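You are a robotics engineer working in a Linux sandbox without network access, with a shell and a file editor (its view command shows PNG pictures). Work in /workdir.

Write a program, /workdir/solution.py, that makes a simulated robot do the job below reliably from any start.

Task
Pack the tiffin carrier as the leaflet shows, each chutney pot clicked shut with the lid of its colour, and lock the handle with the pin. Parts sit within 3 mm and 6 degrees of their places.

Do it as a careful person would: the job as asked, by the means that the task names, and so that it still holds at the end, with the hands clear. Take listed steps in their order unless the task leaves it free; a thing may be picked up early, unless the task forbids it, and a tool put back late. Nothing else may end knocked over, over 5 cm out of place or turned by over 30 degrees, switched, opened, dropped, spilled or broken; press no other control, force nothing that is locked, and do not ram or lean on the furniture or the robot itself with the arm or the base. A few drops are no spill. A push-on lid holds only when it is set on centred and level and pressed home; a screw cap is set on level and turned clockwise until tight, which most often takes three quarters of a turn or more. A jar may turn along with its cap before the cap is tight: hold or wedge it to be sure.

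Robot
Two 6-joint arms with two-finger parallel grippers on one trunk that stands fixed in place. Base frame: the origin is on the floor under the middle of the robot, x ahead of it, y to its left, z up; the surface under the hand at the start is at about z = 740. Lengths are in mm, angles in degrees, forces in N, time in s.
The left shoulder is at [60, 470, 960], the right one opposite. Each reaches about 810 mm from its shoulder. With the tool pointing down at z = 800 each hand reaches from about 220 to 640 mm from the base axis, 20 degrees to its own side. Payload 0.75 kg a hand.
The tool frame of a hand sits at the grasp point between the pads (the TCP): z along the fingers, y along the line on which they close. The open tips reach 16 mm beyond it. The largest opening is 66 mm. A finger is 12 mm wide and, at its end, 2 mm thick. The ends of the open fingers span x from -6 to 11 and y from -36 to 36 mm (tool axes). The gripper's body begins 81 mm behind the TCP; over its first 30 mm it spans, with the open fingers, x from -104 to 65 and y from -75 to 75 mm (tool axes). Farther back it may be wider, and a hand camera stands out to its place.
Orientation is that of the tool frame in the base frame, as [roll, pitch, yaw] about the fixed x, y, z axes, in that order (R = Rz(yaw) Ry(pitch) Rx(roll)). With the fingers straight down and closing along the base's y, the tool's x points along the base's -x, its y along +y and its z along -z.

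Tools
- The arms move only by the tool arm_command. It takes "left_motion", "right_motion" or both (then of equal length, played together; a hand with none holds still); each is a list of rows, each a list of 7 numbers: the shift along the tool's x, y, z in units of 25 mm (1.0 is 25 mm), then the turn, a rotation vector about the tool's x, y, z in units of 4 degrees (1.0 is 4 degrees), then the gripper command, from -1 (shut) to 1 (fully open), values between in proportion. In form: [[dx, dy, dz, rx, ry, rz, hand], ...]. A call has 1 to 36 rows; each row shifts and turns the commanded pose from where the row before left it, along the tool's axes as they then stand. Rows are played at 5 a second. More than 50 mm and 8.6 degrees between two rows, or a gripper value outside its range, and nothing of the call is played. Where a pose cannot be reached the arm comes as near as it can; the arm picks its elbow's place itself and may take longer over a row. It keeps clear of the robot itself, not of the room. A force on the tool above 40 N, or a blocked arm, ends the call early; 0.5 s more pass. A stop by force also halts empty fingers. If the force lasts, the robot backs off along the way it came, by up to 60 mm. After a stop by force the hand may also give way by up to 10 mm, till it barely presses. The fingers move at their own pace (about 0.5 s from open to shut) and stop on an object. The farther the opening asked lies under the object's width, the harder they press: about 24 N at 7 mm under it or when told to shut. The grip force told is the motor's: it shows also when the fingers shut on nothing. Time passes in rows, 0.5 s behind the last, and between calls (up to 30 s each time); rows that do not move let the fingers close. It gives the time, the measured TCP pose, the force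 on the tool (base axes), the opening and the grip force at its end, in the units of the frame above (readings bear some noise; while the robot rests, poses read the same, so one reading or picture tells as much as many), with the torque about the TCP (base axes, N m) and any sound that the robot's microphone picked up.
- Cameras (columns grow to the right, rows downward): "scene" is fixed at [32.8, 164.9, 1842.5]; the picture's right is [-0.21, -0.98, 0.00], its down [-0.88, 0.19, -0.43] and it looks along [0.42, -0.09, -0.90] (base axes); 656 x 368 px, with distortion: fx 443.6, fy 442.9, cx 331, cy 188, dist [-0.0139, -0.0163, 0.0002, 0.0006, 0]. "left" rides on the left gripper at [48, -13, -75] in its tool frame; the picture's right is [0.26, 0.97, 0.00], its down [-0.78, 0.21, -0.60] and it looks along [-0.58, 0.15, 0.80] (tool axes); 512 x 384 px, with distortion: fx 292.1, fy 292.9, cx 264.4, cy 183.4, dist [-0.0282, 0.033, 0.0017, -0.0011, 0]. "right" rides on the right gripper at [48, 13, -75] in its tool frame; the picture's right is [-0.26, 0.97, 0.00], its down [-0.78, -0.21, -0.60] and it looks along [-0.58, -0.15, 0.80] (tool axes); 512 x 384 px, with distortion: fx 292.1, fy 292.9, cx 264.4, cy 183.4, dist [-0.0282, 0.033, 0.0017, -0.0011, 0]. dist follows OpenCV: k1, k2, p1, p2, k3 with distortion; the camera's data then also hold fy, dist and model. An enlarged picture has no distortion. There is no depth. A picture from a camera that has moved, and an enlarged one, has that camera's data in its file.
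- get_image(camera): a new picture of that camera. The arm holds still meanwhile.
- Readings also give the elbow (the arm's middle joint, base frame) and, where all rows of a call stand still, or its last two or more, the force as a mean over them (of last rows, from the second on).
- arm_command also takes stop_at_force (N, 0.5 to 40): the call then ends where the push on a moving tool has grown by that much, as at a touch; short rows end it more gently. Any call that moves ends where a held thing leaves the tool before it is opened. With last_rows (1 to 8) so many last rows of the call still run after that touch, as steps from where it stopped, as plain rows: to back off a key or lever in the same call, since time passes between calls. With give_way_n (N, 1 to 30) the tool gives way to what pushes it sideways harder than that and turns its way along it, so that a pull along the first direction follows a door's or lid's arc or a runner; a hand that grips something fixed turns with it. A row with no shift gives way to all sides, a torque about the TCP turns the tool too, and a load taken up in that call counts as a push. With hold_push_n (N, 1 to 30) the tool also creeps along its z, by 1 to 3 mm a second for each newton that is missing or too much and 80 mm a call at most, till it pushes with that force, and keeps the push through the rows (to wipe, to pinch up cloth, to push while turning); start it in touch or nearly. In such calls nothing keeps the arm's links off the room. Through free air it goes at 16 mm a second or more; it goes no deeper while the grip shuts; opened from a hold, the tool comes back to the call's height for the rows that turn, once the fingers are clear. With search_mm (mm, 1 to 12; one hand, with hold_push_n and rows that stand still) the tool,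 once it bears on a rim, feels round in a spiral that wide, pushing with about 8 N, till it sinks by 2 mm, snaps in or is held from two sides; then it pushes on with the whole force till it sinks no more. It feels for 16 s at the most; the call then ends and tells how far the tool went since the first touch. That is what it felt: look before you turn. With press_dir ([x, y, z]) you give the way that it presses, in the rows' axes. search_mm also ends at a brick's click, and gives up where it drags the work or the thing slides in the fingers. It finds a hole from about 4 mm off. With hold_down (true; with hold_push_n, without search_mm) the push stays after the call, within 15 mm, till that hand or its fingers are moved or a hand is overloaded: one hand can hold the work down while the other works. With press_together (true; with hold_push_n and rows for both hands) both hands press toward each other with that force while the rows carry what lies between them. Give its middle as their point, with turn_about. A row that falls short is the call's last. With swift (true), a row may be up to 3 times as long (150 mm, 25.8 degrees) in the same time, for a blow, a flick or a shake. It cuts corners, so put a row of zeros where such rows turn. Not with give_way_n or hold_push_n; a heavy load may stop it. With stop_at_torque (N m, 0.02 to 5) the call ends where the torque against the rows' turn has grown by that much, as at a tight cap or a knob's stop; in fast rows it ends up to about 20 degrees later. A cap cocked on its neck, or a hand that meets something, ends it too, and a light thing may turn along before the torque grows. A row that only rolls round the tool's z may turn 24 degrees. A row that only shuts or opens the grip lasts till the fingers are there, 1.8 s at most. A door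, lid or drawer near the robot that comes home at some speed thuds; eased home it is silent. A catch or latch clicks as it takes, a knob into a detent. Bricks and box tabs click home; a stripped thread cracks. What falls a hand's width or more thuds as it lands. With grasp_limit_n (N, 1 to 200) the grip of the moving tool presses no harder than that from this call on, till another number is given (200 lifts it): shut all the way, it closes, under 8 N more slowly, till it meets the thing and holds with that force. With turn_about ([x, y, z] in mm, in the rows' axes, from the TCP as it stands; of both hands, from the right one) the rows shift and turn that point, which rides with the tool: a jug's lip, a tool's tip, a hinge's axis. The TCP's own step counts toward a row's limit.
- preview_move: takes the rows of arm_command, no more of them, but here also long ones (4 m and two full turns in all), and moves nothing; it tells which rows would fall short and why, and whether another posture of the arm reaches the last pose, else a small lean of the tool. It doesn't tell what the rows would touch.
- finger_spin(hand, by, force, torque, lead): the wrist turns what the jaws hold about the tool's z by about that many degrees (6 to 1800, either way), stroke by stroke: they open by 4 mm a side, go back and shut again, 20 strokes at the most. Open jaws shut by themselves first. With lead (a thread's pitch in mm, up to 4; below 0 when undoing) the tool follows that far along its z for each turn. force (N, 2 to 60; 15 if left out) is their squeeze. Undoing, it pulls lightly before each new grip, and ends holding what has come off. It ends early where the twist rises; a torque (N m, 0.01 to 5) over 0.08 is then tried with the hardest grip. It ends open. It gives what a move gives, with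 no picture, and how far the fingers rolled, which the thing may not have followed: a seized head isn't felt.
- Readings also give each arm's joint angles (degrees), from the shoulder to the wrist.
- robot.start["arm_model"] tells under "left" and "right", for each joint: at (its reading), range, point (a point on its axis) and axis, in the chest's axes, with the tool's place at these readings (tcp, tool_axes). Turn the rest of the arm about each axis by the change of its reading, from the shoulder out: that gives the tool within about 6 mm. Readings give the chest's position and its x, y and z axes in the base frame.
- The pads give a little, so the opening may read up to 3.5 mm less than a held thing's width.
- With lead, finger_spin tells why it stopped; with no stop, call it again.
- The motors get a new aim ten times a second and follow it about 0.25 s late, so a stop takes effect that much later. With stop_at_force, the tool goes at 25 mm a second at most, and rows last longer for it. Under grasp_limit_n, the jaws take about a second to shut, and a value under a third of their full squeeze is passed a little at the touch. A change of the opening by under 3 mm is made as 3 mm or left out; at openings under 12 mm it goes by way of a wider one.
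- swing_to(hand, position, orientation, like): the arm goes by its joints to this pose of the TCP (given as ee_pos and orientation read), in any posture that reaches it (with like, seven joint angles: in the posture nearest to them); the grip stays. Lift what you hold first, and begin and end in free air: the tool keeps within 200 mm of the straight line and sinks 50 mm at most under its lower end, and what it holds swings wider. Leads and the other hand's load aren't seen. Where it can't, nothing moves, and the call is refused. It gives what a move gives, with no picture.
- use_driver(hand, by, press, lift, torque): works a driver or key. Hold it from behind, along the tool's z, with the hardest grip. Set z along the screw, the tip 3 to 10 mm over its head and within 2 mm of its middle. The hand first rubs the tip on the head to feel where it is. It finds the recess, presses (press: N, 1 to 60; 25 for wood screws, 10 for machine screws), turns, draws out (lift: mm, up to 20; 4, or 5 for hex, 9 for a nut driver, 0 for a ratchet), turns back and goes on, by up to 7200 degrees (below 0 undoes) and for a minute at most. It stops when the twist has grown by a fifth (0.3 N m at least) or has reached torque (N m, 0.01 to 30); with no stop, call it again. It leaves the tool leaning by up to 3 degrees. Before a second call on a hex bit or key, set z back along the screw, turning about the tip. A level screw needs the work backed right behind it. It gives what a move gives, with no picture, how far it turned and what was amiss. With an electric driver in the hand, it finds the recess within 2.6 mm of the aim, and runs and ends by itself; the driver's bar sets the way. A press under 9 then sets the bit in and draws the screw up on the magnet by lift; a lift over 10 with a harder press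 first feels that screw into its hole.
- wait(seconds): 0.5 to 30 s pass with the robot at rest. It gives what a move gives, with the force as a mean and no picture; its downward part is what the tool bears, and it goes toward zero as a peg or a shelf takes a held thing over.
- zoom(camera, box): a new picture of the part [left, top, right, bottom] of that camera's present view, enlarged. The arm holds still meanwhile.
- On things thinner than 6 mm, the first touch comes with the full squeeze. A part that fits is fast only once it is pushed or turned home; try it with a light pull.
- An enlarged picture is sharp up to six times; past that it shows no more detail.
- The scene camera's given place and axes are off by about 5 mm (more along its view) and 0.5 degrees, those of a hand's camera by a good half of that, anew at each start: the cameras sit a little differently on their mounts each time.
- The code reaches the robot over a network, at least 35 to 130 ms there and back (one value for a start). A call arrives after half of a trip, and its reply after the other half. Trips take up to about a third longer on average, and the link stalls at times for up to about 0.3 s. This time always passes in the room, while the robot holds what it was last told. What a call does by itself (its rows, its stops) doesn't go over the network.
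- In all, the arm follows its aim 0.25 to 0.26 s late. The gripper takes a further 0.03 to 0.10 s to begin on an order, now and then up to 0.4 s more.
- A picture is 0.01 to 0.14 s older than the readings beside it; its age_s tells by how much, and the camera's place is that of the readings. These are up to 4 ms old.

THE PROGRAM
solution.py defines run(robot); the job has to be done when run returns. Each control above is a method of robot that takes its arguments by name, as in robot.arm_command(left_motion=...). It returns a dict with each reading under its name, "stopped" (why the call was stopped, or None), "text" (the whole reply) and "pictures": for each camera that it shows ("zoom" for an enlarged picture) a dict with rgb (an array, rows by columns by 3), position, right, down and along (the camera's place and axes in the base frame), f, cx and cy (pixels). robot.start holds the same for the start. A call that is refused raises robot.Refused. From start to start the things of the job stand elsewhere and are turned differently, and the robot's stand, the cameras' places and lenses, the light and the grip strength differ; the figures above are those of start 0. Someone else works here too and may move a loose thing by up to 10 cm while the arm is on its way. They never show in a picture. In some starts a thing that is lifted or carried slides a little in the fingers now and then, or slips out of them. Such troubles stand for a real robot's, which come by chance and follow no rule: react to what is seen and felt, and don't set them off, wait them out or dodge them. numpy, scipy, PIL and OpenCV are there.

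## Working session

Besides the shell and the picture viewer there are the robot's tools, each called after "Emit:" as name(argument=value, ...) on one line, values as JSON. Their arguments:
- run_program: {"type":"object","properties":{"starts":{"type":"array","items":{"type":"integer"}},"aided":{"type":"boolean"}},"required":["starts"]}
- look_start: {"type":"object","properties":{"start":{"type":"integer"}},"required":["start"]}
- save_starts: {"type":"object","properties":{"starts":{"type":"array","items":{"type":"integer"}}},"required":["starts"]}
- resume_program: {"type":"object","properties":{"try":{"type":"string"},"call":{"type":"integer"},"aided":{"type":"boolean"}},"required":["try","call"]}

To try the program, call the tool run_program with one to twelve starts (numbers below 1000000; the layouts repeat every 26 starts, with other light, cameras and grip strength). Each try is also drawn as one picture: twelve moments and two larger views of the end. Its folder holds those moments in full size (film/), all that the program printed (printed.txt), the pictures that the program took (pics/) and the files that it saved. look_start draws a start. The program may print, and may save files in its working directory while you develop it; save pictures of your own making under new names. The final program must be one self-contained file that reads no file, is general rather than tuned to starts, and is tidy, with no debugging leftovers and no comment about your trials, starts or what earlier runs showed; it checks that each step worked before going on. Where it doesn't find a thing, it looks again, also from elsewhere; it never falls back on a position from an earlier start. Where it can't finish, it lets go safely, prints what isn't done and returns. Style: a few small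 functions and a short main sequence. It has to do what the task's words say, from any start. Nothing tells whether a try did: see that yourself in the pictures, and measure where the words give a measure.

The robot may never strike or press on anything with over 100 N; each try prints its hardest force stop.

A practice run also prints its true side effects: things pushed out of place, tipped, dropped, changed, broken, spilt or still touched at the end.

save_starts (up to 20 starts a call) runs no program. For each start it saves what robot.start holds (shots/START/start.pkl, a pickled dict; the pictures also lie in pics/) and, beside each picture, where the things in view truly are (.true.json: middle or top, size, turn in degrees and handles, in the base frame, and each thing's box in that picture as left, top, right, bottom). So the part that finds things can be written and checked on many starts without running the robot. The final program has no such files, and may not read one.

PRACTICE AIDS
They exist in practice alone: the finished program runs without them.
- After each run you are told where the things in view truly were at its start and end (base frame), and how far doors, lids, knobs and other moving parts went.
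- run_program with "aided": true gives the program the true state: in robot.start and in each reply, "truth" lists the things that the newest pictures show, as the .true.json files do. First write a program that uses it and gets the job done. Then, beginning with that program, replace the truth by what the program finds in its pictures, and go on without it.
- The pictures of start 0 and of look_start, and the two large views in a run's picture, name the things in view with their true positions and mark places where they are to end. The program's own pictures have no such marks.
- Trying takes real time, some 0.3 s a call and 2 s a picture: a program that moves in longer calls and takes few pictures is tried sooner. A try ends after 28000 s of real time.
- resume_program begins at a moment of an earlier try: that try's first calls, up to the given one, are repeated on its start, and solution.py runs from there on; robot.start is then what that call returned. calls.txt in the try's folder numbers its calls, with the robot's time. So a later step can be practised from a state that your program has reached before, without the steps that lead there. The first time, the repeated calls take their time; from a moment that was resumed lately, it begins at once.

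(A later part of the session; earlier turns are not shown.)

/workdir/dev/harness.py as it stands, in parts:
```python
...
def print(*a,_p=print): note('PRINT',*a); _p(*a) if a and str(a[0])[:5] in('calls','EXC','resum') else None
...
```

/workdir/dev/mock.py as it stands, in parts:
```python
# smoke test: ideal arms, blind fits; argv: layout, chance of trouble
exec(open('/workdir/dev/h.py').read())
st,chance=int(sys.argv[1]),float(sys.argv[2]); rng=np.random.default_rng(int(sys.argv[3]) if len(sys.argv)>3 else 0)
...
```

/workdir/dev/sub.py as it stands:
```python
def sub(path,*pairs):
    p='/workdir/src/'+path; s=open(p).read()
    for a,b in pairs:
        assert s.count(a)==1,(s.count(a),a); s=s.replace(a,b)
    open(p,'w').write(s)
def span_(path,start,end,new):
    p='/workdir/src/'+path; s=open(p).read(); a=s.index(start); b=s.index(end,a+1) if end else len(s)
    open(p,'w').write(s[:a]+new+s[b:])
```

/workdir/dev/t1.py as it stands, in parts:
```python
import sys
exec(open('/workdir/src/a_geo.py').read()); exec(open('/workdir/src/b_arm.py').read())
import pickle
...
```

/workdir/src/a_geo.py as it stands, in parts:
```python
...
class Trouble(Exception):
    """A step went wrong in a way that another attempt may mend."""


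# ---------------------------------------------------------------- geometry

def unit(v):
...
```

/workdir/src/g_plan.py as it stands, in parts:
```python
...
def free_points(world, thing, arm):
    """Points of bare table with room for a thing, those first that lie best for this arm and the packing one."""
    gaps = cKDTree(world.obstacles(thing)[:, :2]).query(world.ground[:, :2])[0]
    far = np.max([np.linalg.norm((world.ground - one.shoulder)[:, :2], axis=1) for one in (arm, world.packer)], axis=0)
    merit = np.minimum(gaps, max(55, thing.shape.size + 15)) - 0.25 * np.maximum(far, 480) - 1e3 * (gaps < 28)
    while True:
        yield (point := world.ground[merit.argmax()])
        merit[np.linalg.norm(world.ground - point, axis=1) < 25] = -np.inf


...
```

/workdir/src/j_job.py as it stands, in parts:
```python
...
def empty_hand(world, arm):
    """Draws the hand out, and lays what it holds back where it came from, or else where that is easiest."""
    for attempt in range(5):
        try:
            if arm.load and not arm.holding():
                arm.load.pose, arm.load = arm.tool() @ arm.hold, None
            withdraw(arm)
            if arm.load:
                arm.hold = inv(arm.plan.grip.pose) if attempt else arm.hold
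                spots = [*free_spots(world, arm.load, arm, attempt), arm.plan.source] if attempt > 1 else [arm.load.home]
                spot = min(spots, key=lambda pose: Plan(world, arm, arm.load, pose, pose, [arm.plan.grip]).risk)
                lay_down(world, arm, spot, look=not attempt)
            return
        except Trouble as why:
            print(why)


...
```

```bash
cd /workdir; cat src/h_look.py
```

```text
# ---------------------------------------------------------------- looking

def tour(world, arm):
    """Pictures of the table from all round, taken by this arm; each tour goes a little otherwise."""
    views, swerve = [], next(world.swerves) * np.array([1, 0, 0, 0, 0, 2])
    for q in SURVEY:
        arm.travel(arm.mirrored(q + swerve))
        views.append(arm.look())
    arm.travel(arm.mirrored(PARK))
    balance_colours(arm, views)
    return views


def survey(world):
    """Calibrates the arms, finds the kit and maps the rest."""
    for arm in world.arms:
        arm.resync()
    world.helper.travel(world.helper.mirrored(PARK))
    for _ in range(3):
        views = tour(world, world.packer) + tour(world, world.helper)
        pairs = match_features(views)
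        calibrate(world.arms, views, lambda _: epipolar_misses(views, pairs), [24, 16, 12, 8, 6, 4, 3, 2, 1.5, 1, .7, .5, .5])
        identify(world, views)
        if world.carrier.pose is not None:
            refine(world, views, pairs)
            identify(world, views)
            return map_clutter(world, views)
    raise Trouble("the carrier is not in sight")


def park(world, arm):
    if abs(arm.wish - arm.mirrored(PARK)).max() > 1:
        route(world, arm, arm.mirrored(PARK))


def look_at(world, arm, point, distance, slant=Z, radius=np.inf):
    """A view of this point and of what lies within this radius of it."""
    if (q := vantage(world, arm, point, distance, slant)) is None:
        raise Trouble(f"the {arm.name} hand finds no place to look from")
    route(world, arm, q)
    if not arm.load:
        arm.set_jaws(WIDEST)
    return arm.look(point, radius)


def past_load(view):
    """The view with what the hand holds marked as hiding the rest."""
    arm, past = view.arm, copy.copy(view)
    shape = arm.load.shape.rough
    past.cover(carry(arm.tool(view.q) @ arm.hold, shape.hull if shape is TIN else shape.corners), 2.0)
    return past


def into_tin(world, view):
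    """The view of what is inside the uppermost tin."""
    return view.through(carry(world.top().pose, disc(RIM - 3, RIM_HEIGHT)))


def far_apart(A, B, mm, degrees):
    return np.linalg.norm((A - B)[:3, 3]) > mm or np.linalg.norm(twist(inv(A) @ B)) > degrees


def sight(view, thing):
    """Corrects where a loose thing lies by this view; raises Trouble if it is not about where it was."""
    shape, level = thing.shape, upright(thing.pose[:3, 3], yaw_of(thing.pose))
    pose, share = fit([view], shape, thing.pose, np.minimum(shape.freedom, [6, 6, 1.5, 0, 2, 5]), level, reach=6.0)
    if not convincing(shape, share) or far_apart(thing.pose, pose, 9, 10):
        raise Trouble(f"the {thing.name} is not where it was")
    thing.pose = pose


def sight_stack(world, view, doubt):
    """Corrects where the carrier stands, within about this doubt; raises Trouble if the view shows it gone."""
    top = world.top()
    shape = CLOSED if top.shape is HANDLE else top.shape
    pose, share = fit([view], shape, top.pose, [doubt, doubt, 1, 0, 0, doubt / 2 * bool(shape.period)], reach=2 * doubt + 1)
    if convincing(shape, share):
        world.move_stack(top, pose)
    elif share < 0.2 and len(edge_marks(view, shape, top.pose, 1.0)) > 25 and unit(view.eye - top.pose[:3, 3])[2] > 0.6:
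        raise Trouble("the carrier is not where it was")


def sight_posts(world, view, shape, sigma, starts):
    """Corrects where the carrier stands by its uprights, seeking from these poses in its own frame."""
    fits = [fit([view], shape, world.carrier.pose @ start, sigma, reach=2.2) for start in starts]
    moved = lambda T: np.linalg.norm(carry(T - world.carrier.pose, shape.corners), axis=1).mean()
    pose, share = max(fits, key=lambda pair: pair[1] - 0.015 * moved(pair[0]))
    if share > 0.5:
        world.move_stack(world.carrier, pose)


def sight_seat(world, arm, thing):
    """Looks from the side at the uppermost tin or lid. Gives its offset from the carrier's base, and its tilt."""
    carrier, shape = world.carrier.pose, thing.shape
    side, yaw = carrier[:3, 1] * np.sign(carrier[:3, 1] @ (arm.shoulder - carrier[:3, 3])), 2 * bool(shape.period)
    view = look_at(world, arm, carrier[:3, 3] + Z * 95, 330, Z + 0.8 * side, 130)
    level = thing.pose
    for reach in (6.0, 3.0):
        level = fit([view], KNOB if shape is LID else shape, level, [3, 3, 0.5, 0, 0, yaw], reach=reach)[0]
    tilted = fit([view], shape, level, [3, 3, 2, 3, 3, yaw], reach=3.0)[0]
    beneath = upright([*level[:2, 3], carrier[2, 3]], yaw_of(carrier))
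    view.cover(carry(beneath, can(60, 10, (level - beneath)[2, 3] + shape.pieces[0][0][0, 2])), 1.0)
    base, share = fit([view], BASE_ASLANT, beneath, [4, 4, 0.3, 0, 0, 0], reach=7.0)
    return (level - base)[:3, 3] * [1, 1, 0] if share > 0.6 else None, twist(inv(level) @ tilted) * [1, 1, 0]


def sight_closed(world, arm):
    """Corrects from above where the closed carrier stands and how it is turned."""
    view = look_at(world, arm, carry(world.top().pose, CLOSED.middle), 240)
    for doubt in (6.0, 2.0):
        sight_stack(world, past_load(view) if arm.load else view, doubt)


def sight_load(arm, view, fresh=False):
    """Corrects how the load sits in the fingers by this view; raises Trouble if it is gone or far askew.

    Unless the grip is fresh, what was measured before stands till a view clearly shows something else.
    """
    tool, thing, shape = arm.tool(view.q), arm.load, arm.load.shape
    if not arm.holding():
        raise Trouble(f"the {thing.name} is not in the hand")
    looks = [shape if fresh else shape.plain()]
    if shape in (ROLL, LADDOO):
        squashed = shape.mapped(inv(arm.hold) @ np.diag([1, np.clip(arm.opening / arm.plan.grip.width, 0.7, 1), 1, 1]) @ arm.hold)
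        looks = [squashed, squashed.plain()]
    pads, kept = tool @ shift([2, 0, 14]), tool @ arm.hold
    fitted = lambda slid: [fit([view], look, nudge(kept, slid, pads), [2, 1, 2, 3, 6, 2], pads, reach=6.0) for look in looks]
    options = fitted(np.zeros(6)) + [(kept, support([view], look, kept) + (0 if fresh else 0.1)) for look in looks]
    if not convincing(shape, max(share for _, share in options) - 0.2):
        for x, z, pitch in itertools.product((-6, 0, 6), (-12, -6, 0, 6), (-20, -10, 0, 10, 20)):
            options += [(T, share - 0.15) for T, share in fitted(np.array([x, 0, z, 0, pitch, 0])) if convincing(shape, share - 0.15)]
    T, share = max(options, key=lambda pair: pair[1])
    if not convincing(shape, share + 0.12):
        raise Trouble(f"the {thing.name} sits badly in the hand")
    thing.pose, arm.hold = T, inv(tool) @ T


def sight_tip(world, arm):
    """Measures where the far end of the held pin is, against changing stretches of table, till two findings agree."""
    tips = [carry(arm.hold, TIP.middle)]
    for point in itertools.islice(free_points(world, arm.load, arm), 0, 48, 6):
        if (q := vantage(world, arm, point, 380, X + 0.5 * Z, unit(tips[0] - arm.lens()[:3, 3]))) is None:
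            continue
        route(world, arm, q)
        pads, view = arm.tool() @ shift([2, 0, 14]), arm.look()
        swung = [nudge(arm.tool() @ arm.hold, pitch * np.eye(6)[4], pads) for pitch in np.arange(-26, 26, 0.5)]
        steel = likeness(view.sample(view.project(np.array([carry(T, TIP.middle) for T in swung])))[0], "steel")
        ends = np.correlate(steel, np.repeat([-1, 1], 6) / 6)
        T = max(zip(ends, swung[7:]), key=lambda pair: pair[0] + 2 * support([view], PIN, pair[1]))[1]
        T = fit([view], PIN, T, [2, 1, 2, 1, 1, 1], pads, reach=4.0)[0]
        T, share = fit([arm.look(carry(T, TIP.middle), 45)], TIP, T, [0, 0, 0, 0, 0.5, 0.5], pads, reach=2.5)
        if share > 0.35:
            tips.append(carry(inv(arm.tool()) @ T, TIP.middle))
            if np.linalg.norm(tips[:-1] - tips[-1], axis=1).min() < 4:
                arm.hold = inv(arm.tool()) @ T
                return
    raise Trouble("the pin's tip is not to be seen")


def look_round(world, point):
    """Views of this point from above and from two sides, by the arm that is nearer to it."""
    arm, other = sorted(world.arms, key=lambda arm: np.linalg.norm(arm.shoulder - point))
    park(world, other)
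    inward = unit((arm.shoulder - point) * [1, 1, 0])
    return [look_at(world, arm, point, 300, Z + 0.2 * inward + side * np.cross(Z, inward)) for side in (0.35, 0, -0.35)]


def look_all_over(world):
    views = []
    for arm in world.arms:
        park(world, arm)
    for arm in world.arms:
        arm.set_jaws(WIDEST)
        views += tour(world, arm)
    return views


def find_carrier(world):
    """Looks for the carrier where it was, and then all over the table."""
    top = world.top()
    whole = CLOSED if top.shape is HANDLE else top.shape
    shape = BASE if top is world.carrier else whole
    loose = [thing.pose[:3, 3] for thing in world.things if thing.pose is not None and not inside(world, thing.pose)]
    for look in (lambda: look_round(world, carry(top.pose, shape.middle)), lambda: look_all_over(world)):
        views = look()
        pose, share = fit(views_of(views, shape, top.pose), whole, top.pose, [5, 5, 1, 0, 0, 4 * bool(whole.period)])
        if convincing(shape, share) and not far_apart(top.pose, pose, 4, 3):
            return world.move_stack(top, pose)
        for T in [pose] if convincing(shape, share) else candidates(views, shape, 1, loose, z=top.pose[2, 3]):
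            if not shape.period:
                T = upright(T[:3, 3], yaw_of(turn_to_posts(views, upright([*T[:2, 3], TABLE])) @ inv(world.carrier.pose) @ top.pose))
            return world.move_stack(top, min(T, T @ turn(Z * 180), key=lambda P: np.linalg.norm(twist(inv(top.pose) @ P))))
    raise Trouble("the carrier is not in sight")


def against_steel(shape):
    """The shape as it is seen when it lies in the carrier."""
    return shape if shape is LID else shape.plain()


def find_in_carrier(world, thing, views, last):
    """The pose of a thing that lies in or on the carrier, if these views show it there."""
    shape, top = against_steel(thing.shape), world.top()
    views = [into_tin(world, view) for view in views] if shape.small else views
    settled = lambda T: fit(views, shape, T, [3, 3, 4, 6, 6, 6], reach=5.0)
    others = [carry(one.pose, one.shape.middle) for one in world.things[7:] if one.packed and one.pose[2, 3] > top.pose[2, 3]]
    options = [settled(last)] if last is not None and inside(world, last) else []
    floor = TIN_FLOOR + shape.rest if shape.small else SEAT if top is world.carrier else PITCH
    for height in () if thing.shape in (HANDLE, PIN) else (floor, floor + 12, floor + 24):
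        area = top.pose[:2, 3] - 50, top.pose[:2, 3] + 50
        options += [settled(T) for T in candidates(views, shape, 1, others * shape.small, area, top.pose[2, 3] + height)]
    fresh = [(T, share) for T, share in options if convincing(shape, share - 0.1) and T[2, 3] > top.pose[2, 3] + 1
             and all(np.linalg.norm(carry(T, shape.middle) - other) > 10 for other in others)
             and not (shape.small and np.linalg.norm(carry(inv(top.pose) @ T, shape.corners)[:, :2], axis=1).max() > RIM + 2)]
    return max(fresh, key=lambda pair: pair[1])[0] if fresh else None


def find_again(world, thing):
    """Looks for a loose thing about where it was last, in the carrier, and then all over the table."""
    def search(views):
        if thing.shape in FALLEN:
            thing.pose = find_fallen(views, thing.shape)
        else:
            identify(world, views)

    last, thing.pose = thing.pose, None
    if last is not None and not inside(world, last, 110):
        search(look_round(world, np.r_[last[:2, 3], TABLE]))
    if thing.pose is None:
        views = look_round(world, carry(world.top().pose, TIN.middle))
        thing.pose = find_in_carrier(world, thing, views, last)
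        if thing.pose is None:
            search(views)
    if thing.pose is None:
        search(look_all_over(world))
```

```bash
cd /workdir; cat src/i_hand.py
```

```text
# ---------------------------------------------------------------- taking and setting down

class Target:
    """Where a part is to go: a pose in the frame of the thing that is to bear it, or else on the table.

    A part that has play on its bearer is also kept true to the carrier, and aimed halfway between the two.
    """

    def __init__(self, place, base=None, carrier=None):
        self.place, self.base, self.carrier = place, base, carrier

    def poses(self):
        frames = [upright([*thing.pose[:2, 3], self.base.pose[2, 3]], yaw_of(thing.pose)) for thing in (self.base, self.carrier) if thing]
        return [T @ self.place for T in frames or [np.eye(4)]]

    def pose(self):
        return blend(self.poses()[0], self.poses()[-1], 0.5)


def approach(world, arm, way):
    """Takes the hand to the outer end of a way that it is to go in by."""
    route(world, arm, arm.toward(way[-1]))
    arm.resync()
    arm.settle(way[-1], 3.0, 6.0)
    arm.way = way


def withdraw(arm):
    """Draws the hand out from wherever it is on its way in."""
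    way, arm.way, arm.wish = arm.way, [], arm.q.copy()
    gone = lambda T: np.linalg.norm((T - way[0])[:3, 3])
    rest = [T for T in way if gone(T) > gone(arm.tool()) + 3]
    for stops, mm in ((rest[:1], 4.0), (rest[1:], 10.0)):
        if stops:
            arm.line(*stops, mm=mm, dither=0)


def grasp(world, plan, thing):
    """Closes the hand on the thing as planned, looking at it twice on the way."""
    arm, grip, thing.pose = plan.arm, plan.grip, plan.source
    along = lambda offsets: [shift(offset) @ thing.pose @ grip.pose for offset in offsets]
    offsets, packed = way_in(world, thing.pose, grip, plan.way), inside(world, thing.pose)
    look = lambda: sight_stack(world, arm.look(), 2.0) if packed else sight(arm.look(), thing)
    arm.jaws = WIDEST
    approach(world, arm, along(offsets))
    look()
    arm.jaws = max(grip.width + (4 if packed else 9), 11)
    arm.line(*along(offsets)[-2:0:-1])
    arm.settle(along(offsets)[1], 1.2, 4.0)
    look()
    arm.way = along(offsets)
    arm.line(arm.way[0], mm=5.0)
    for _ in range(3):
        if 1.5 < abs(arm.miss()[2]) < 7:
            arm.line(shift(Z * arm.miss()[2] / 2) @ arm.way[0])
            arm.wish = arm.toward(arm.way[0])
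    if np.linalg.norm(arm.miss()) > 7:
        raise Trouble(f"something is in the way at the {thing.name}")
    arm.set_jaws(0, grip.force)
    thing.home = thing.home if packed and thing.home is not None else thing.pose
    arm.load, arm.plan, arm.hold, arm.way = thing, plan, inv(arm.tool()) @ thing.pose, along(plan.way)


def take(world, plan, thing):
    """Lifts the thing as planned and measures how it sits in the fingers."""
    fresh = thing.shape.small or not inside(world, thing.pose)
    grasp(world, plan, thing)
    withdraw(plan.arm)
    sight_load(plan.arm, plan.arm.look(), fresh)


def slide(world, plan, thing, target):
    """Takes a part that lies a little beside its place, and slides it there without lifting it out."""
    arm = plan.arm
    grasp(world, plan, thing)
    arm.hold[1, 3] = inv(plan.grip.pose)[1, 3]
    try:
        if arm.holding():
            arm.settle(shift((target.pose() - arm.tool() @ arm.hold)[:3, 3] * [1, 1, 0] + Z) @ arm.tool(), 0.5, 3.0)
    finally:
        release(arm)


class Placing:
    """The way by which the load in this hand goes to a target, kept up to date by looking."""

    def __init__(self, world, arm, target):
        self.world, self.arm, self.target, thing = world, arm, target, arm.load
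        self.grip = copy.copy(arm.plan.grip)
        self.grip.pose, self.grip.drop = inv(arm.hold), self.grip.drop if target.base else min(self.grip.drop, 1)
        near = around(world.obstacles(thing), target.pose()[:3, 3], 350)
        _, pose, self.offsets = rate(world, arm, thing, self.grip, target.pose(), near, False, 4.0, -2.0)
        if pose is None:
            raise Trouble(f"the {thing.name} cannot be set down as it is held")
        self.variant = inv(target.pose()) @ pose
        approach(world, arm, [self.tool(offset) for offset in self.offsets])

    def tool(self, offset=0 * Z):
        return shift(offset + Z * self.grip.drop) @ self.target.pose() @ self.variant @ inv(self.arm.hold)

    def align(self):
        """Looks at the load, and at the carrier and the pot where they are to bear it."""
        view, base = self.arm.look(), self.target.base
        sight_load(self.arm, view)
        if base:
            sight_stack(self.world, past_load(view), 1.5)
        if base and base.shape in POTS.values():
            pose, share = fit([into_tin(self.world, past_load(view))], base.shape, base.pose, [0.7, 0.7, 0.3, 0, 0, 0], reach=2.0)
            base.pose = pose if convincing(base.shape, share) else base.pose
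        self.arm.way = [self.tool(offset) for offset in self.offsets]


def lower(arm, T, brink, play, along):
    """Lowers the load from its brink to the tool pose T; where it bears too early, it tries beside that."""
    across = np.cross(Z, along)
    for tries, aside in enumerate((0 * along, 1.5 * along, -1.5 * along, 1.5 * across, -1.5 * across, 3 * along, -3 * along)):
        arm.settle(shift(aside + Z * brink) @ T)
        for height in [brink - 15, 12, 0] if brink > 30 else [brink - 15, 0] if brink > 15 else [0]:
            stops = [shift(aside + Z * height) @ T]
            if not height:
                stops.append(arm.tool(arm.pressing(arm.toward(stops[0]), 2.5)))
            arm.line(*stops, mm=6.0)
            if (arm.tool() - T)[2, 3] > (height + 6 if height else play + 0.4 * tries):
                break
        else:
            return
        brink = brink if height else min(brink, (arm.tool() - T)[2, 3] + 8)
    raise Trouble(f"the {arm.load.name} does not go down into its place")


def release(arm, fall=0.0, play=4.0):
    """Lets go of the load and draws the hand back."""
    arm.set_jaws(max(arm.plan.grip.width + play, 12))
    arm.load.pose, arm.load = shift(-Z * fall) @ arm.tool() @ arm.hold, None
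    arm.way = [shift((arm.tool() - arm.way[0])[:3, 3] * [1, 1, 0]) @ T for T in arm.way]
    withdraw(arm)


def lay_down(world, arm, pose, look=True):
    """Lays the load down at this pose outside the carrier. Fingers that lie flat under it are drawn out level."""
    placing = Placing(world, arm, Target(pose))
    if look:
        placing.align()
    arm.line(*arm.way[-2:0:-1], placing.tool(), mm=5.0)
    ahead = placing.tool()[:3, 2]
    flat = abs(placing.tool()[2, 1]) > 0.6
    back = -45 * unit(ahead * [1, 1, 0]) if flat else -25 * ahead
    arm.way = [placing.tool(offset) for offset in (0 * Z, back, back + 20 * Z)]
    release(arm, placing.grip.drop, 28 if flat else 4)


def put(world, arm, target):
    """Sets the load into the carrier, lets go and draws back."""
    shape, placing = arm.load.shape, Placing(world, arm, target)
    tips = world.carrier.pose[2, 3] + POST_TOP - target.pose()[2, 3]
    brink = tips - 30 if shape in TINS else tips + 7 if shape is HANDLE else 13
    placing.align()
    arm.line(*(placing.tool(offset) for offset in placing.offsets[::-1] if offset[2] > max(brink, 24) + 5),
             placing.tool(Z * max(brink, 24)))
    placing.align()
    if placing.grip.drop:
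        arm.line(placing.tool(Z * 6), mm=5.0)
        arm.settle(placing.tool(), 0.8, 2.5)
    else:
        lower(arm, placing.tool(), brink, 8 if shape in CAPS.values() else 0.6 if shape is LID else 4.5, world.carrier.pose[:3, 0])
    if shape is TINS[0] and np.linalg.norm(pull := nearer(world, arm)) >= 10:
        before = arm.tool()
        arm.line(shift(pull) @ arm.tool(arm.wish), mm=3.0)
        pulled = shift((arm.tool() - before)[:3, 3] * [1, 1, 0])
        world.move_stack(world.carrier, pulled @ world.carrier.pose)
    release(arm, placing.grip.drop)


def fingertips_over(world, arm, thing, height):
    """Brings the closed fingers in over a part of this height; gives the tool pose at which their tips touch it."""
    top, best = shift(Z * height) @ upright(thing.pose[:3, 3], yaw_of(thing.pose)), (2.5, None, None)
    near = around(world.obstacles(thing), top[:3, 3], 250)
    for lean, tilt in itertools.product(range(-30, 46, 10), range(-30, 31, 10)):
        grip = Grip(np.eye(4), 16, lean, 0, 0, tilt)
        tips = carry(grip.pose, box([-4, 8], [0], [16]))
        grip.pose = shift(-tips[tips[:, 2] < tips[:, 2].min() + 0.1].mean(0)) @ grip.pose
        risk, pose, offsets = rate(world, arm, thing, grip, top, near, False, best[0] - 3 * grip.cost)
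        best = best if pose is None else (risk + 3 * grip.cost, pose @ grip.pose, offsets)
    _, T, offsets = best
    if T is None:
        raise Trouble(f"the fingers do not reach the {thing.name}")
    arm.set_jaws(0, 10)
    approach(world, arm, [shift(offset) @ T for offset in offsets])
    arm.line(*arm.way[-2:0:-1])
    return T


def click_shut(world, arm, cap):
    """Presses a lid home on its pot with the closed fingers, as gently as will do."""
    T = fingertips_over(world, arm, cap, 9.5)
    for newtons in (14, 22, 29, 35):
        arm.settle(shift(Z * 12) @ T)
        arm.line(T, mm=4.0)
        arm.press(newtons)
        if arm.snapped:
            return withdraw(arm)
    raise Trouble(f"the {cap.name} does not click shut")


def coax(world, arm, roll, target):
    """Draws a roll that lies a little beside its place over to it, with the fingertips laid lightly on it."""
    pull = (target.pose() - roll.pose)[:3, 3] * [1, 1, 0]
    T, pull = fingertips_over(world, arm, roll, ROLL.rest), pull + 1.5 * unit(pull)
    arm.settle(shift(Z * 7) @ T, 1.0, 1.0)
    arm.line(shift(-Z * 2.5) @ T, mm=2.0)
    arm.line(shift(pull - Z * 2.5) @ T, mm=0.7)
    arm.line(shift(pull + Z * 8) @ T, mm=2.0)
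    withdraw(arm)


def thread_pin(world, arm, target):
    """One try to push the pin through both uprights; tells through how many its tip went.

    Between the uprights the hand gives way sideways, so that the pin does not lever the carrier round.
    """
    sight_tip(world, arm)
    placing = Placing(world, arm, target)
    (ahead, across), aside, tip = target.pose()[:3, :2].T, 0 * Z, carry(arm.hold, TIP.middle)
    arm.settle(placing.tool(-168 * ahead), 1.5, 1.5, tip)
    view = past_load(arm.look(carry(world.carrier.pose, [-POST, 0, HOLE_HEIGHT]), 50))
    sight_posts(world, view, HOLES, [0.7, 1.2, 1, 0, 0, 0.4], [shift(Y * y) for y in range(-4, 5, 2)])
    arm.settle(placing.tool(-163 * ahead + 0.5 * Z), 0.7, 0.7, tip)
    for out, mm in ((144, 1.5), (131, 3), (90, 4), (50, 4), (21, 4), (21, 4), (9, 1.5), (-0.5, 1.5)):
        arm.way = [placing.tool(offset + aside) for offset in placing.offsets]
        arm.line(placing.tool(aside - out * ahead), mm=mm)
        if mm < 4 and arm.miss() @ ahead > (3 if out > 0 else 5):
            return int(out < 100)
        if mm == 4 and abs(arm.miss() @ across) > 0.8:
            aside = aside - across * (arm.miss() @ across)
    return 2


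def insert_pin(world, arm, target):
    """Pushes the pin home. Where its tip bears on an upright, it is drawn out, measured anew and aimed a little aside."""
    asides, misses = [0 * Y, 0 * Y, 2 * Y, -2 * Y, 2 * Z, -2 * Z], [0, 0]
    while max(misses) < len(asides):
        near, far = (asides[count] for count in misses)
        place = target.place @ shift(near + far / 2) @ turn(np.degrees(np.cross(X, far) / (2 * POST)))
        holes = thread_pin(world, arm, Target(place, target.base))
        if holes == 2:
            arm.way = [arm.tool() @ shift(-Z * back) for back in (0, 20, 50)]
            return release(arm)
        misses[holes] += 1
        withdraw(arm)
        sight_closed(world, arm)
    raise Trouble("the pin does not find the holes")
```

```bash
cd /workdir; cp -r src bak/v12; cat dev/mk.sh; cat dev/e1.py; cat dev/harness.py | head -80; ls runs | tail -5
```

```text
#!/bin/bash
cd /workdir; cat src/[a-y]_*.py dev/harness.py "$@" > solution.py; python3 -m py_compile solution.py
_plan_for=plan_for
def plan_for(w,th,target):
    p=_plan_for(w,th,target)
    if p.grip is None: note('PLAN none',th.name); return p
    G=p.grip.pose
    note('PLAN',th.name,p.arm.name,p.risk,f'l{np.degrees(np.arcsin(-G[2,0])):.0f} t{np.degrees(np.arcsin(G[2,1])):.0f} d{p.grip.drop:.0f}',th.pose[:3,3],'->',p.target[:3,3]); return p
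_press=Arm.press
def press(self,n):
    T=self.tool(); _press(self,n); note('  press',n,self.snapped,(self.tool()-T)[:3,3])
Arm.press=press
_lower=lower
def lower(arm,T,brink,play,along):
    n=ROBOT.n
    try: _lower(arm,T,brink,play,along)
    finally: note('  lower calls',ROBOT.n-n,(arm.tool()-T)[:3,3])
_thread_pin=thread_pin
def thread_pin(w,arm,tg):
    n=len(LOG['moves']); k=_thread_pin(w,arm,tg); F=inv(upright(0*Z,yaw_of(w.carrier.pose)))
    note('  thread_pin',k,'yaw',yaw_of(w.carrier.pose),[carry(F,m['miss']).round(1).tolist() for m in LOG['moves'][n:][-9:]]); return k
_sight_seat=sight_seat
def sight_seat(w,arm,th): o=_sight_seat(w,arm,th); note('  seat',*o); return o
_coax=coax
def coax(w,a,th,tg): note('COAX',th.name,(inv(tg.pose())@th.pose)[:3,3]); _coax(w,a,th,tg)
_slide=slide
def slide(w,p,th,tg): note('SLIDE',th.name,(inv(tg.pose())@th.pose)[:3,3]); _slide(w,p,th,tg)
_nearer=nearer
def nearer(w,a): d=_nearer(w,a); note('  nearer',d); return d
_take=take
def take(w,plan,th): _take(w,plan,th); plan.arm.resync(); checkpoint(w,'holding '+th.name)
_find_again=find_again
def find_again(w,th):
    _find_again(w,th); note('FOUND',th.name,None if th.pose is None else th.pose[:3,3],[(t['centre'],t['tilt']) for t in ROBOT.last.get('truth') or [] if tname(th) in t['name']])
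def tname(th): return {'green pot':'green chutney pot','red pot':'red chutney pot','green lid':'green','red lid':'red','three-well tin':'three well'}.get(th.name,th.name)
_inspect=inspect
def inspect(w,arm,th,tg):
    n=len(LOG['fits'])
    try: _inspect(w,arm,th,tg)
    finally:
        T=ROBOT.last.get('truth') or []; C=[t for t in T if t['name']=='tiffin carrier']; tr=[]
        for t in T if C else []:
            d=carry(inv(upright([*C[0]['centre'][:2],740],C[0]['yaw']%180)),t['centre'])
            if np.linalg.norm(d-carry(inv(w.carrier.pose)@tg.pose(),th.shape.middle))<(90 if th.shape is PIN else 15) and tname(th) in t['name']: tr.append((d.round().tolist(),(t['yaw']-C[0]['yaw']+90)%180-90 if th.shape.period else '',t['tilt']))
        for f in [f for f in LOG['fits'][n:] if f['name']==th.name and th.pose is not None][:1]:
            off=inv(tg.pose())@th.pose; note('SEEN',th.name,off[:3,3],twist(off),f['share'],'misfit',misfit(th,tg),'in carrier',(inv(w.carrier.pose)@th.pose)[:2,3],tr)
def experiment(w,tag):
    if not tag: survey(w); checkpoint(w,'survey'); note('MISSING',[t.name for t in w.things if t.pose is None])
    WATCH[0]=True; done=sum(t.packed for t in w.things)-1
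    for k,(shape,tg) in enumerate(leaflet(w)):
        if k<done: continue
        for a in w.arms:
            if a.load:
                th=a.load; (insert_pin if shape is PIN else put)(w,a,tg); th.pose=tg.pose(); finish(w,a,th,tg); break
        if sum(t.packed for t in w.things)-1<=k: pack(w,shape,tg)
        w.packer.resync(); checkpoint(w,shape.name); dump()
    for a in w.arms: park(w,a)
    note('DONE',ROBOT.last.get('time_s'))

# ================================================================ DEV
import pickle, time, os
np.set_printoptions(suppress=True, precision=1, linewidth=200)
LOG=dict(fits=[],moves=[],notes=[])
class Count:
    def __init__(s,r): s.r=r; s.n=0; s.start=r.start; s.Refused=r.Refused; s.last=r.start
    def __getattr__(s,k):
        f=getattr(s.r,k)
        def g(**kw):
            s.n+=1; out=f(**kw)
            if 'time_s' in out and 'left_ee_pos' in out: s.last=out
            for l in out['text'].split('\n'):
                if any(a in l.lower() for a in ('heard',)): note('  SOUND',l[:150],[k for k in out if 'sound' in k])
            return out
        return g
def note(*a):
    t=' '.join(f'{x:.2f}' if isinstance(x,float) else str(x) for x in a); LOG['notes'].append(f'[{ROBOT.n+BASE_CALL}] '+t)
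def state(w):
    k=lambda t: None if t is None else w.things.index(t)
    return dict(tints=[a.tint for a in w.arms],cal=[a.calibration for a in w.arms],things=[(t.pose,t.packed) for t in w.things],clutter=w.clutter,ground=w.ground,homes=[t.home for t in w.things],
      arms=[dict(wish=a.wish,command=a.command,bias=a.bias,jaws=a.jaws,hold=a.hold,way=a.way,plan=None if a.plan is None else dict(source=a.plan.source,way=a.plan.way,grip=a.plan.grip.__dict__),load=k(a.load)) for a in w.arms])
def restore(w,s):
    for a,c,d in zip(w.arms,s['cal'],s['arms']):
        a.calibration=c; a.__dict__.update(d); a.load=None if d['load'] is None else w.things[d['load']]
        if d['plan']: a.plan=Plan.__new__(Plan); a.plan.__dict__.update(d['plan']); a.plan.arm=a; a.plan.grip=Grip.__new__(Grip); a.plan.grip.__dict__.update(d['plan']['grip'])
    for t,(p,k) in zip(w.things,s['things']): t.pose,t.packed=p,k
    w.clutter,w.ground=s['clutter'],s['ground']
    for a,t in zip(w.arms,s.get('tints',[])): a.tint=t
    for t,h in zip(w.things,s.get('homes',[])): t.home=h
def checkpoint(w,tag):
    s=state(w); s['tag']=tag; s['call']=ROBOT.n+BASE_CALL; s['key']=key(ROBOT.last)
    pickle.dump(s,open(f'ck_{ROBOT.n+BASE_CALL:04d}.pkl','wb')); note('checkpoint',tag,'t',ROBOT.last.get('time_s'))
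def key(r): return np.r_[r['left_ee_pos'],r['right_ee_pos'],r['time_s']] if 'left_ee_pos' in r else np.zeros(7)
def resumed(w):
    global BASE_CALL
    if ROBOT.start['time_s']<1: return None
    import glob
    best=min(((np.abs(s['key']-key(ROBOT.start)).sum(),f) for f in sorted(glob.glob('/workdir/runs/*/ck_*.pkl'))[-1500:] for s in [pickle.load(open(f,'rb'))]),key=lambda p:p[0])
    s=pickle.load(open(best[1],'rb')); restore(w,s); BASE_CALL=s['call']; print('resumed',s['tag'],round(best[0],1)); return s['tag']
BASE_CALL=0; WATCH=[False]
def packview(w):
    if not hasattr(w,'jpg'): w.jpg=cv2.imencode('.jpg',w.rgb,[cv2.IMWRITE_JPEG_QUALITY,96,cv2.IMWRITE_JPEG_SAMPLING_FACTOR,cv2.IMWRITE_JPEG_SAMPLING_FACTOR_444])[1]
    return {k:v for k,v in w.__dict__.items() if k not in('arm','smooth','clear','rgb')}|dict(tint=w.arm.tint.copy(),clear=cv2.imencode('.png',np.uint8(w.clear>0.5))[1],side=w.arm.side,tool=w.arm.tool(w.q))
_look=Arm.look
def look(self,*a):
    v=_look(self,*a); packview(v); return v
Arm.look=look
_fit=fit
def fit(views,shape,T,sigma=None,about=None,reach=8.0):
    out=_fit(views,shape,T,sigma,about,reach)
    if WATCH[0] and len(views)<=3 and sigma is not None:
        LOG['fits'].append(dict(n=ROBOT.n+BASE_CALL,views=[packview(w) for w in views],name=shape.name,pieces=shape.pieces,slack=shape.slack,T0=T,T=out[0],share=out[1],sigma=sigma,about=about))
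        A=T if about is None else about; d=inv(A)@out[0]@inv(T)@A
        note(f'  fit#{len(LOG["fits"])-1}',shape.name,'hand' if about is not None else '',out[1],(out[0]-T)[:3,3] if about is None else d[:3,3],twist(d))
    return out
_follow=Arm.follow
def follow(self,path,dither=0.0,**o):
    try: _follow(self,path,dither,**o)
    finally: LOG['moves'].append(dict(n=ROBOT.n+BASE_CALL,side=self.side,wish=self.wish,q=self.q,cmd=self.command,bias=self.bias,rows=len(path),dither=float(np.max(dither)),miss=self.miss(),load=self.load.name if self.load else None,force=self.reply[self.name+'_contact_force'],torque=self.reply[self.name+'_wrist_torque']))
Arm.follow=follow
_jaws=Arm.set_jaws
def set_jaws(self,opening,force=200.0):
    m=self.miss(); _jaws(self,opening,force); note('  jaws',float(opening),'->',float(self.opening),'F',float(self.reply[self.name+'_finger_force']),'miss',m,self.miss())
Arm.set_jaws=set_jaws
def truth_of(name):
    return [t for t in (ROBOT.last.get('truth') or []) if name.replace('-',' ').split()[0] in t['name']]
def dump():
    pickle.dump(LOG,open('log.pkl','wb')); open('notes.txt','w').write('\n'.join(LOG['notes'])+'\n')
def print(*a,_p=print): note('PRINT',*a); _p(*a) if a and str(a[0])[:5] in('calls','EXC','resum') else None
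def run(robot):
    global ROBOT
    ROBOT=Count(robot); w=World(ROBOT); t=time.time()
    try: experiment(w,resumed(w))
    except Exception as e:
        import traceback; print('EXC',e if isinstance(e,Trouble) else traceback.format_exc()[-500:])
    finally: dump(); print(f'calls {ROBOT.n} real {time.time()-t:.0f} cpu {time.process_time():.0f}')
030_start114
031_start104
031_start105
031_start109
031_start114
```

```bash
cd /workdir; cat > /tmp/ed.py <<'EOF'
import sys; sys.path.insert(0,'/workdir/dev')
from sub import *
sub('a_geo.py',('''    """A step went wrong in a way that another attempt may mend."""
''','''    """A step went wrong in a way that another attempt may mend."""


MISHAPS = Trouble, ValueError, cv2.error  # the last two come of a picture that shows too little to compute with
'''))
sub('g_plan.py',('''    while True:
        yield (point''','''    while np.isfinite(merit).any():
        yield (point'''))
sub('j_job.py',('''        except Trouble as why:
            print(why)
            lost,''','''        except MISHAPS as why:
            print(why)
            lost,'''),('''            return
        except Trouble as why:''','''            return
        except MISHAPS as why:'''),('''    except Trouble as why:
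        print(f"Stopped''','''    except MISHAPS as why:
        print(f"Stopped'''))
EOF
python3 /tmp/ed.py; dev/mk.sh dev/e1.py; time python3 dev/mock.py 3 0.03 2>&1 | tail -5
```

```text
the pin cannot be set down as it is held
the pin cannot be set down as it is held
the pin cannot be set down as it is held
The carrier is packed and its handle is locked.
1017 calls 2502.3 s 123.61392784118652
real	2m4.373s
user	2m4.608s
sys	0m0.299s
```

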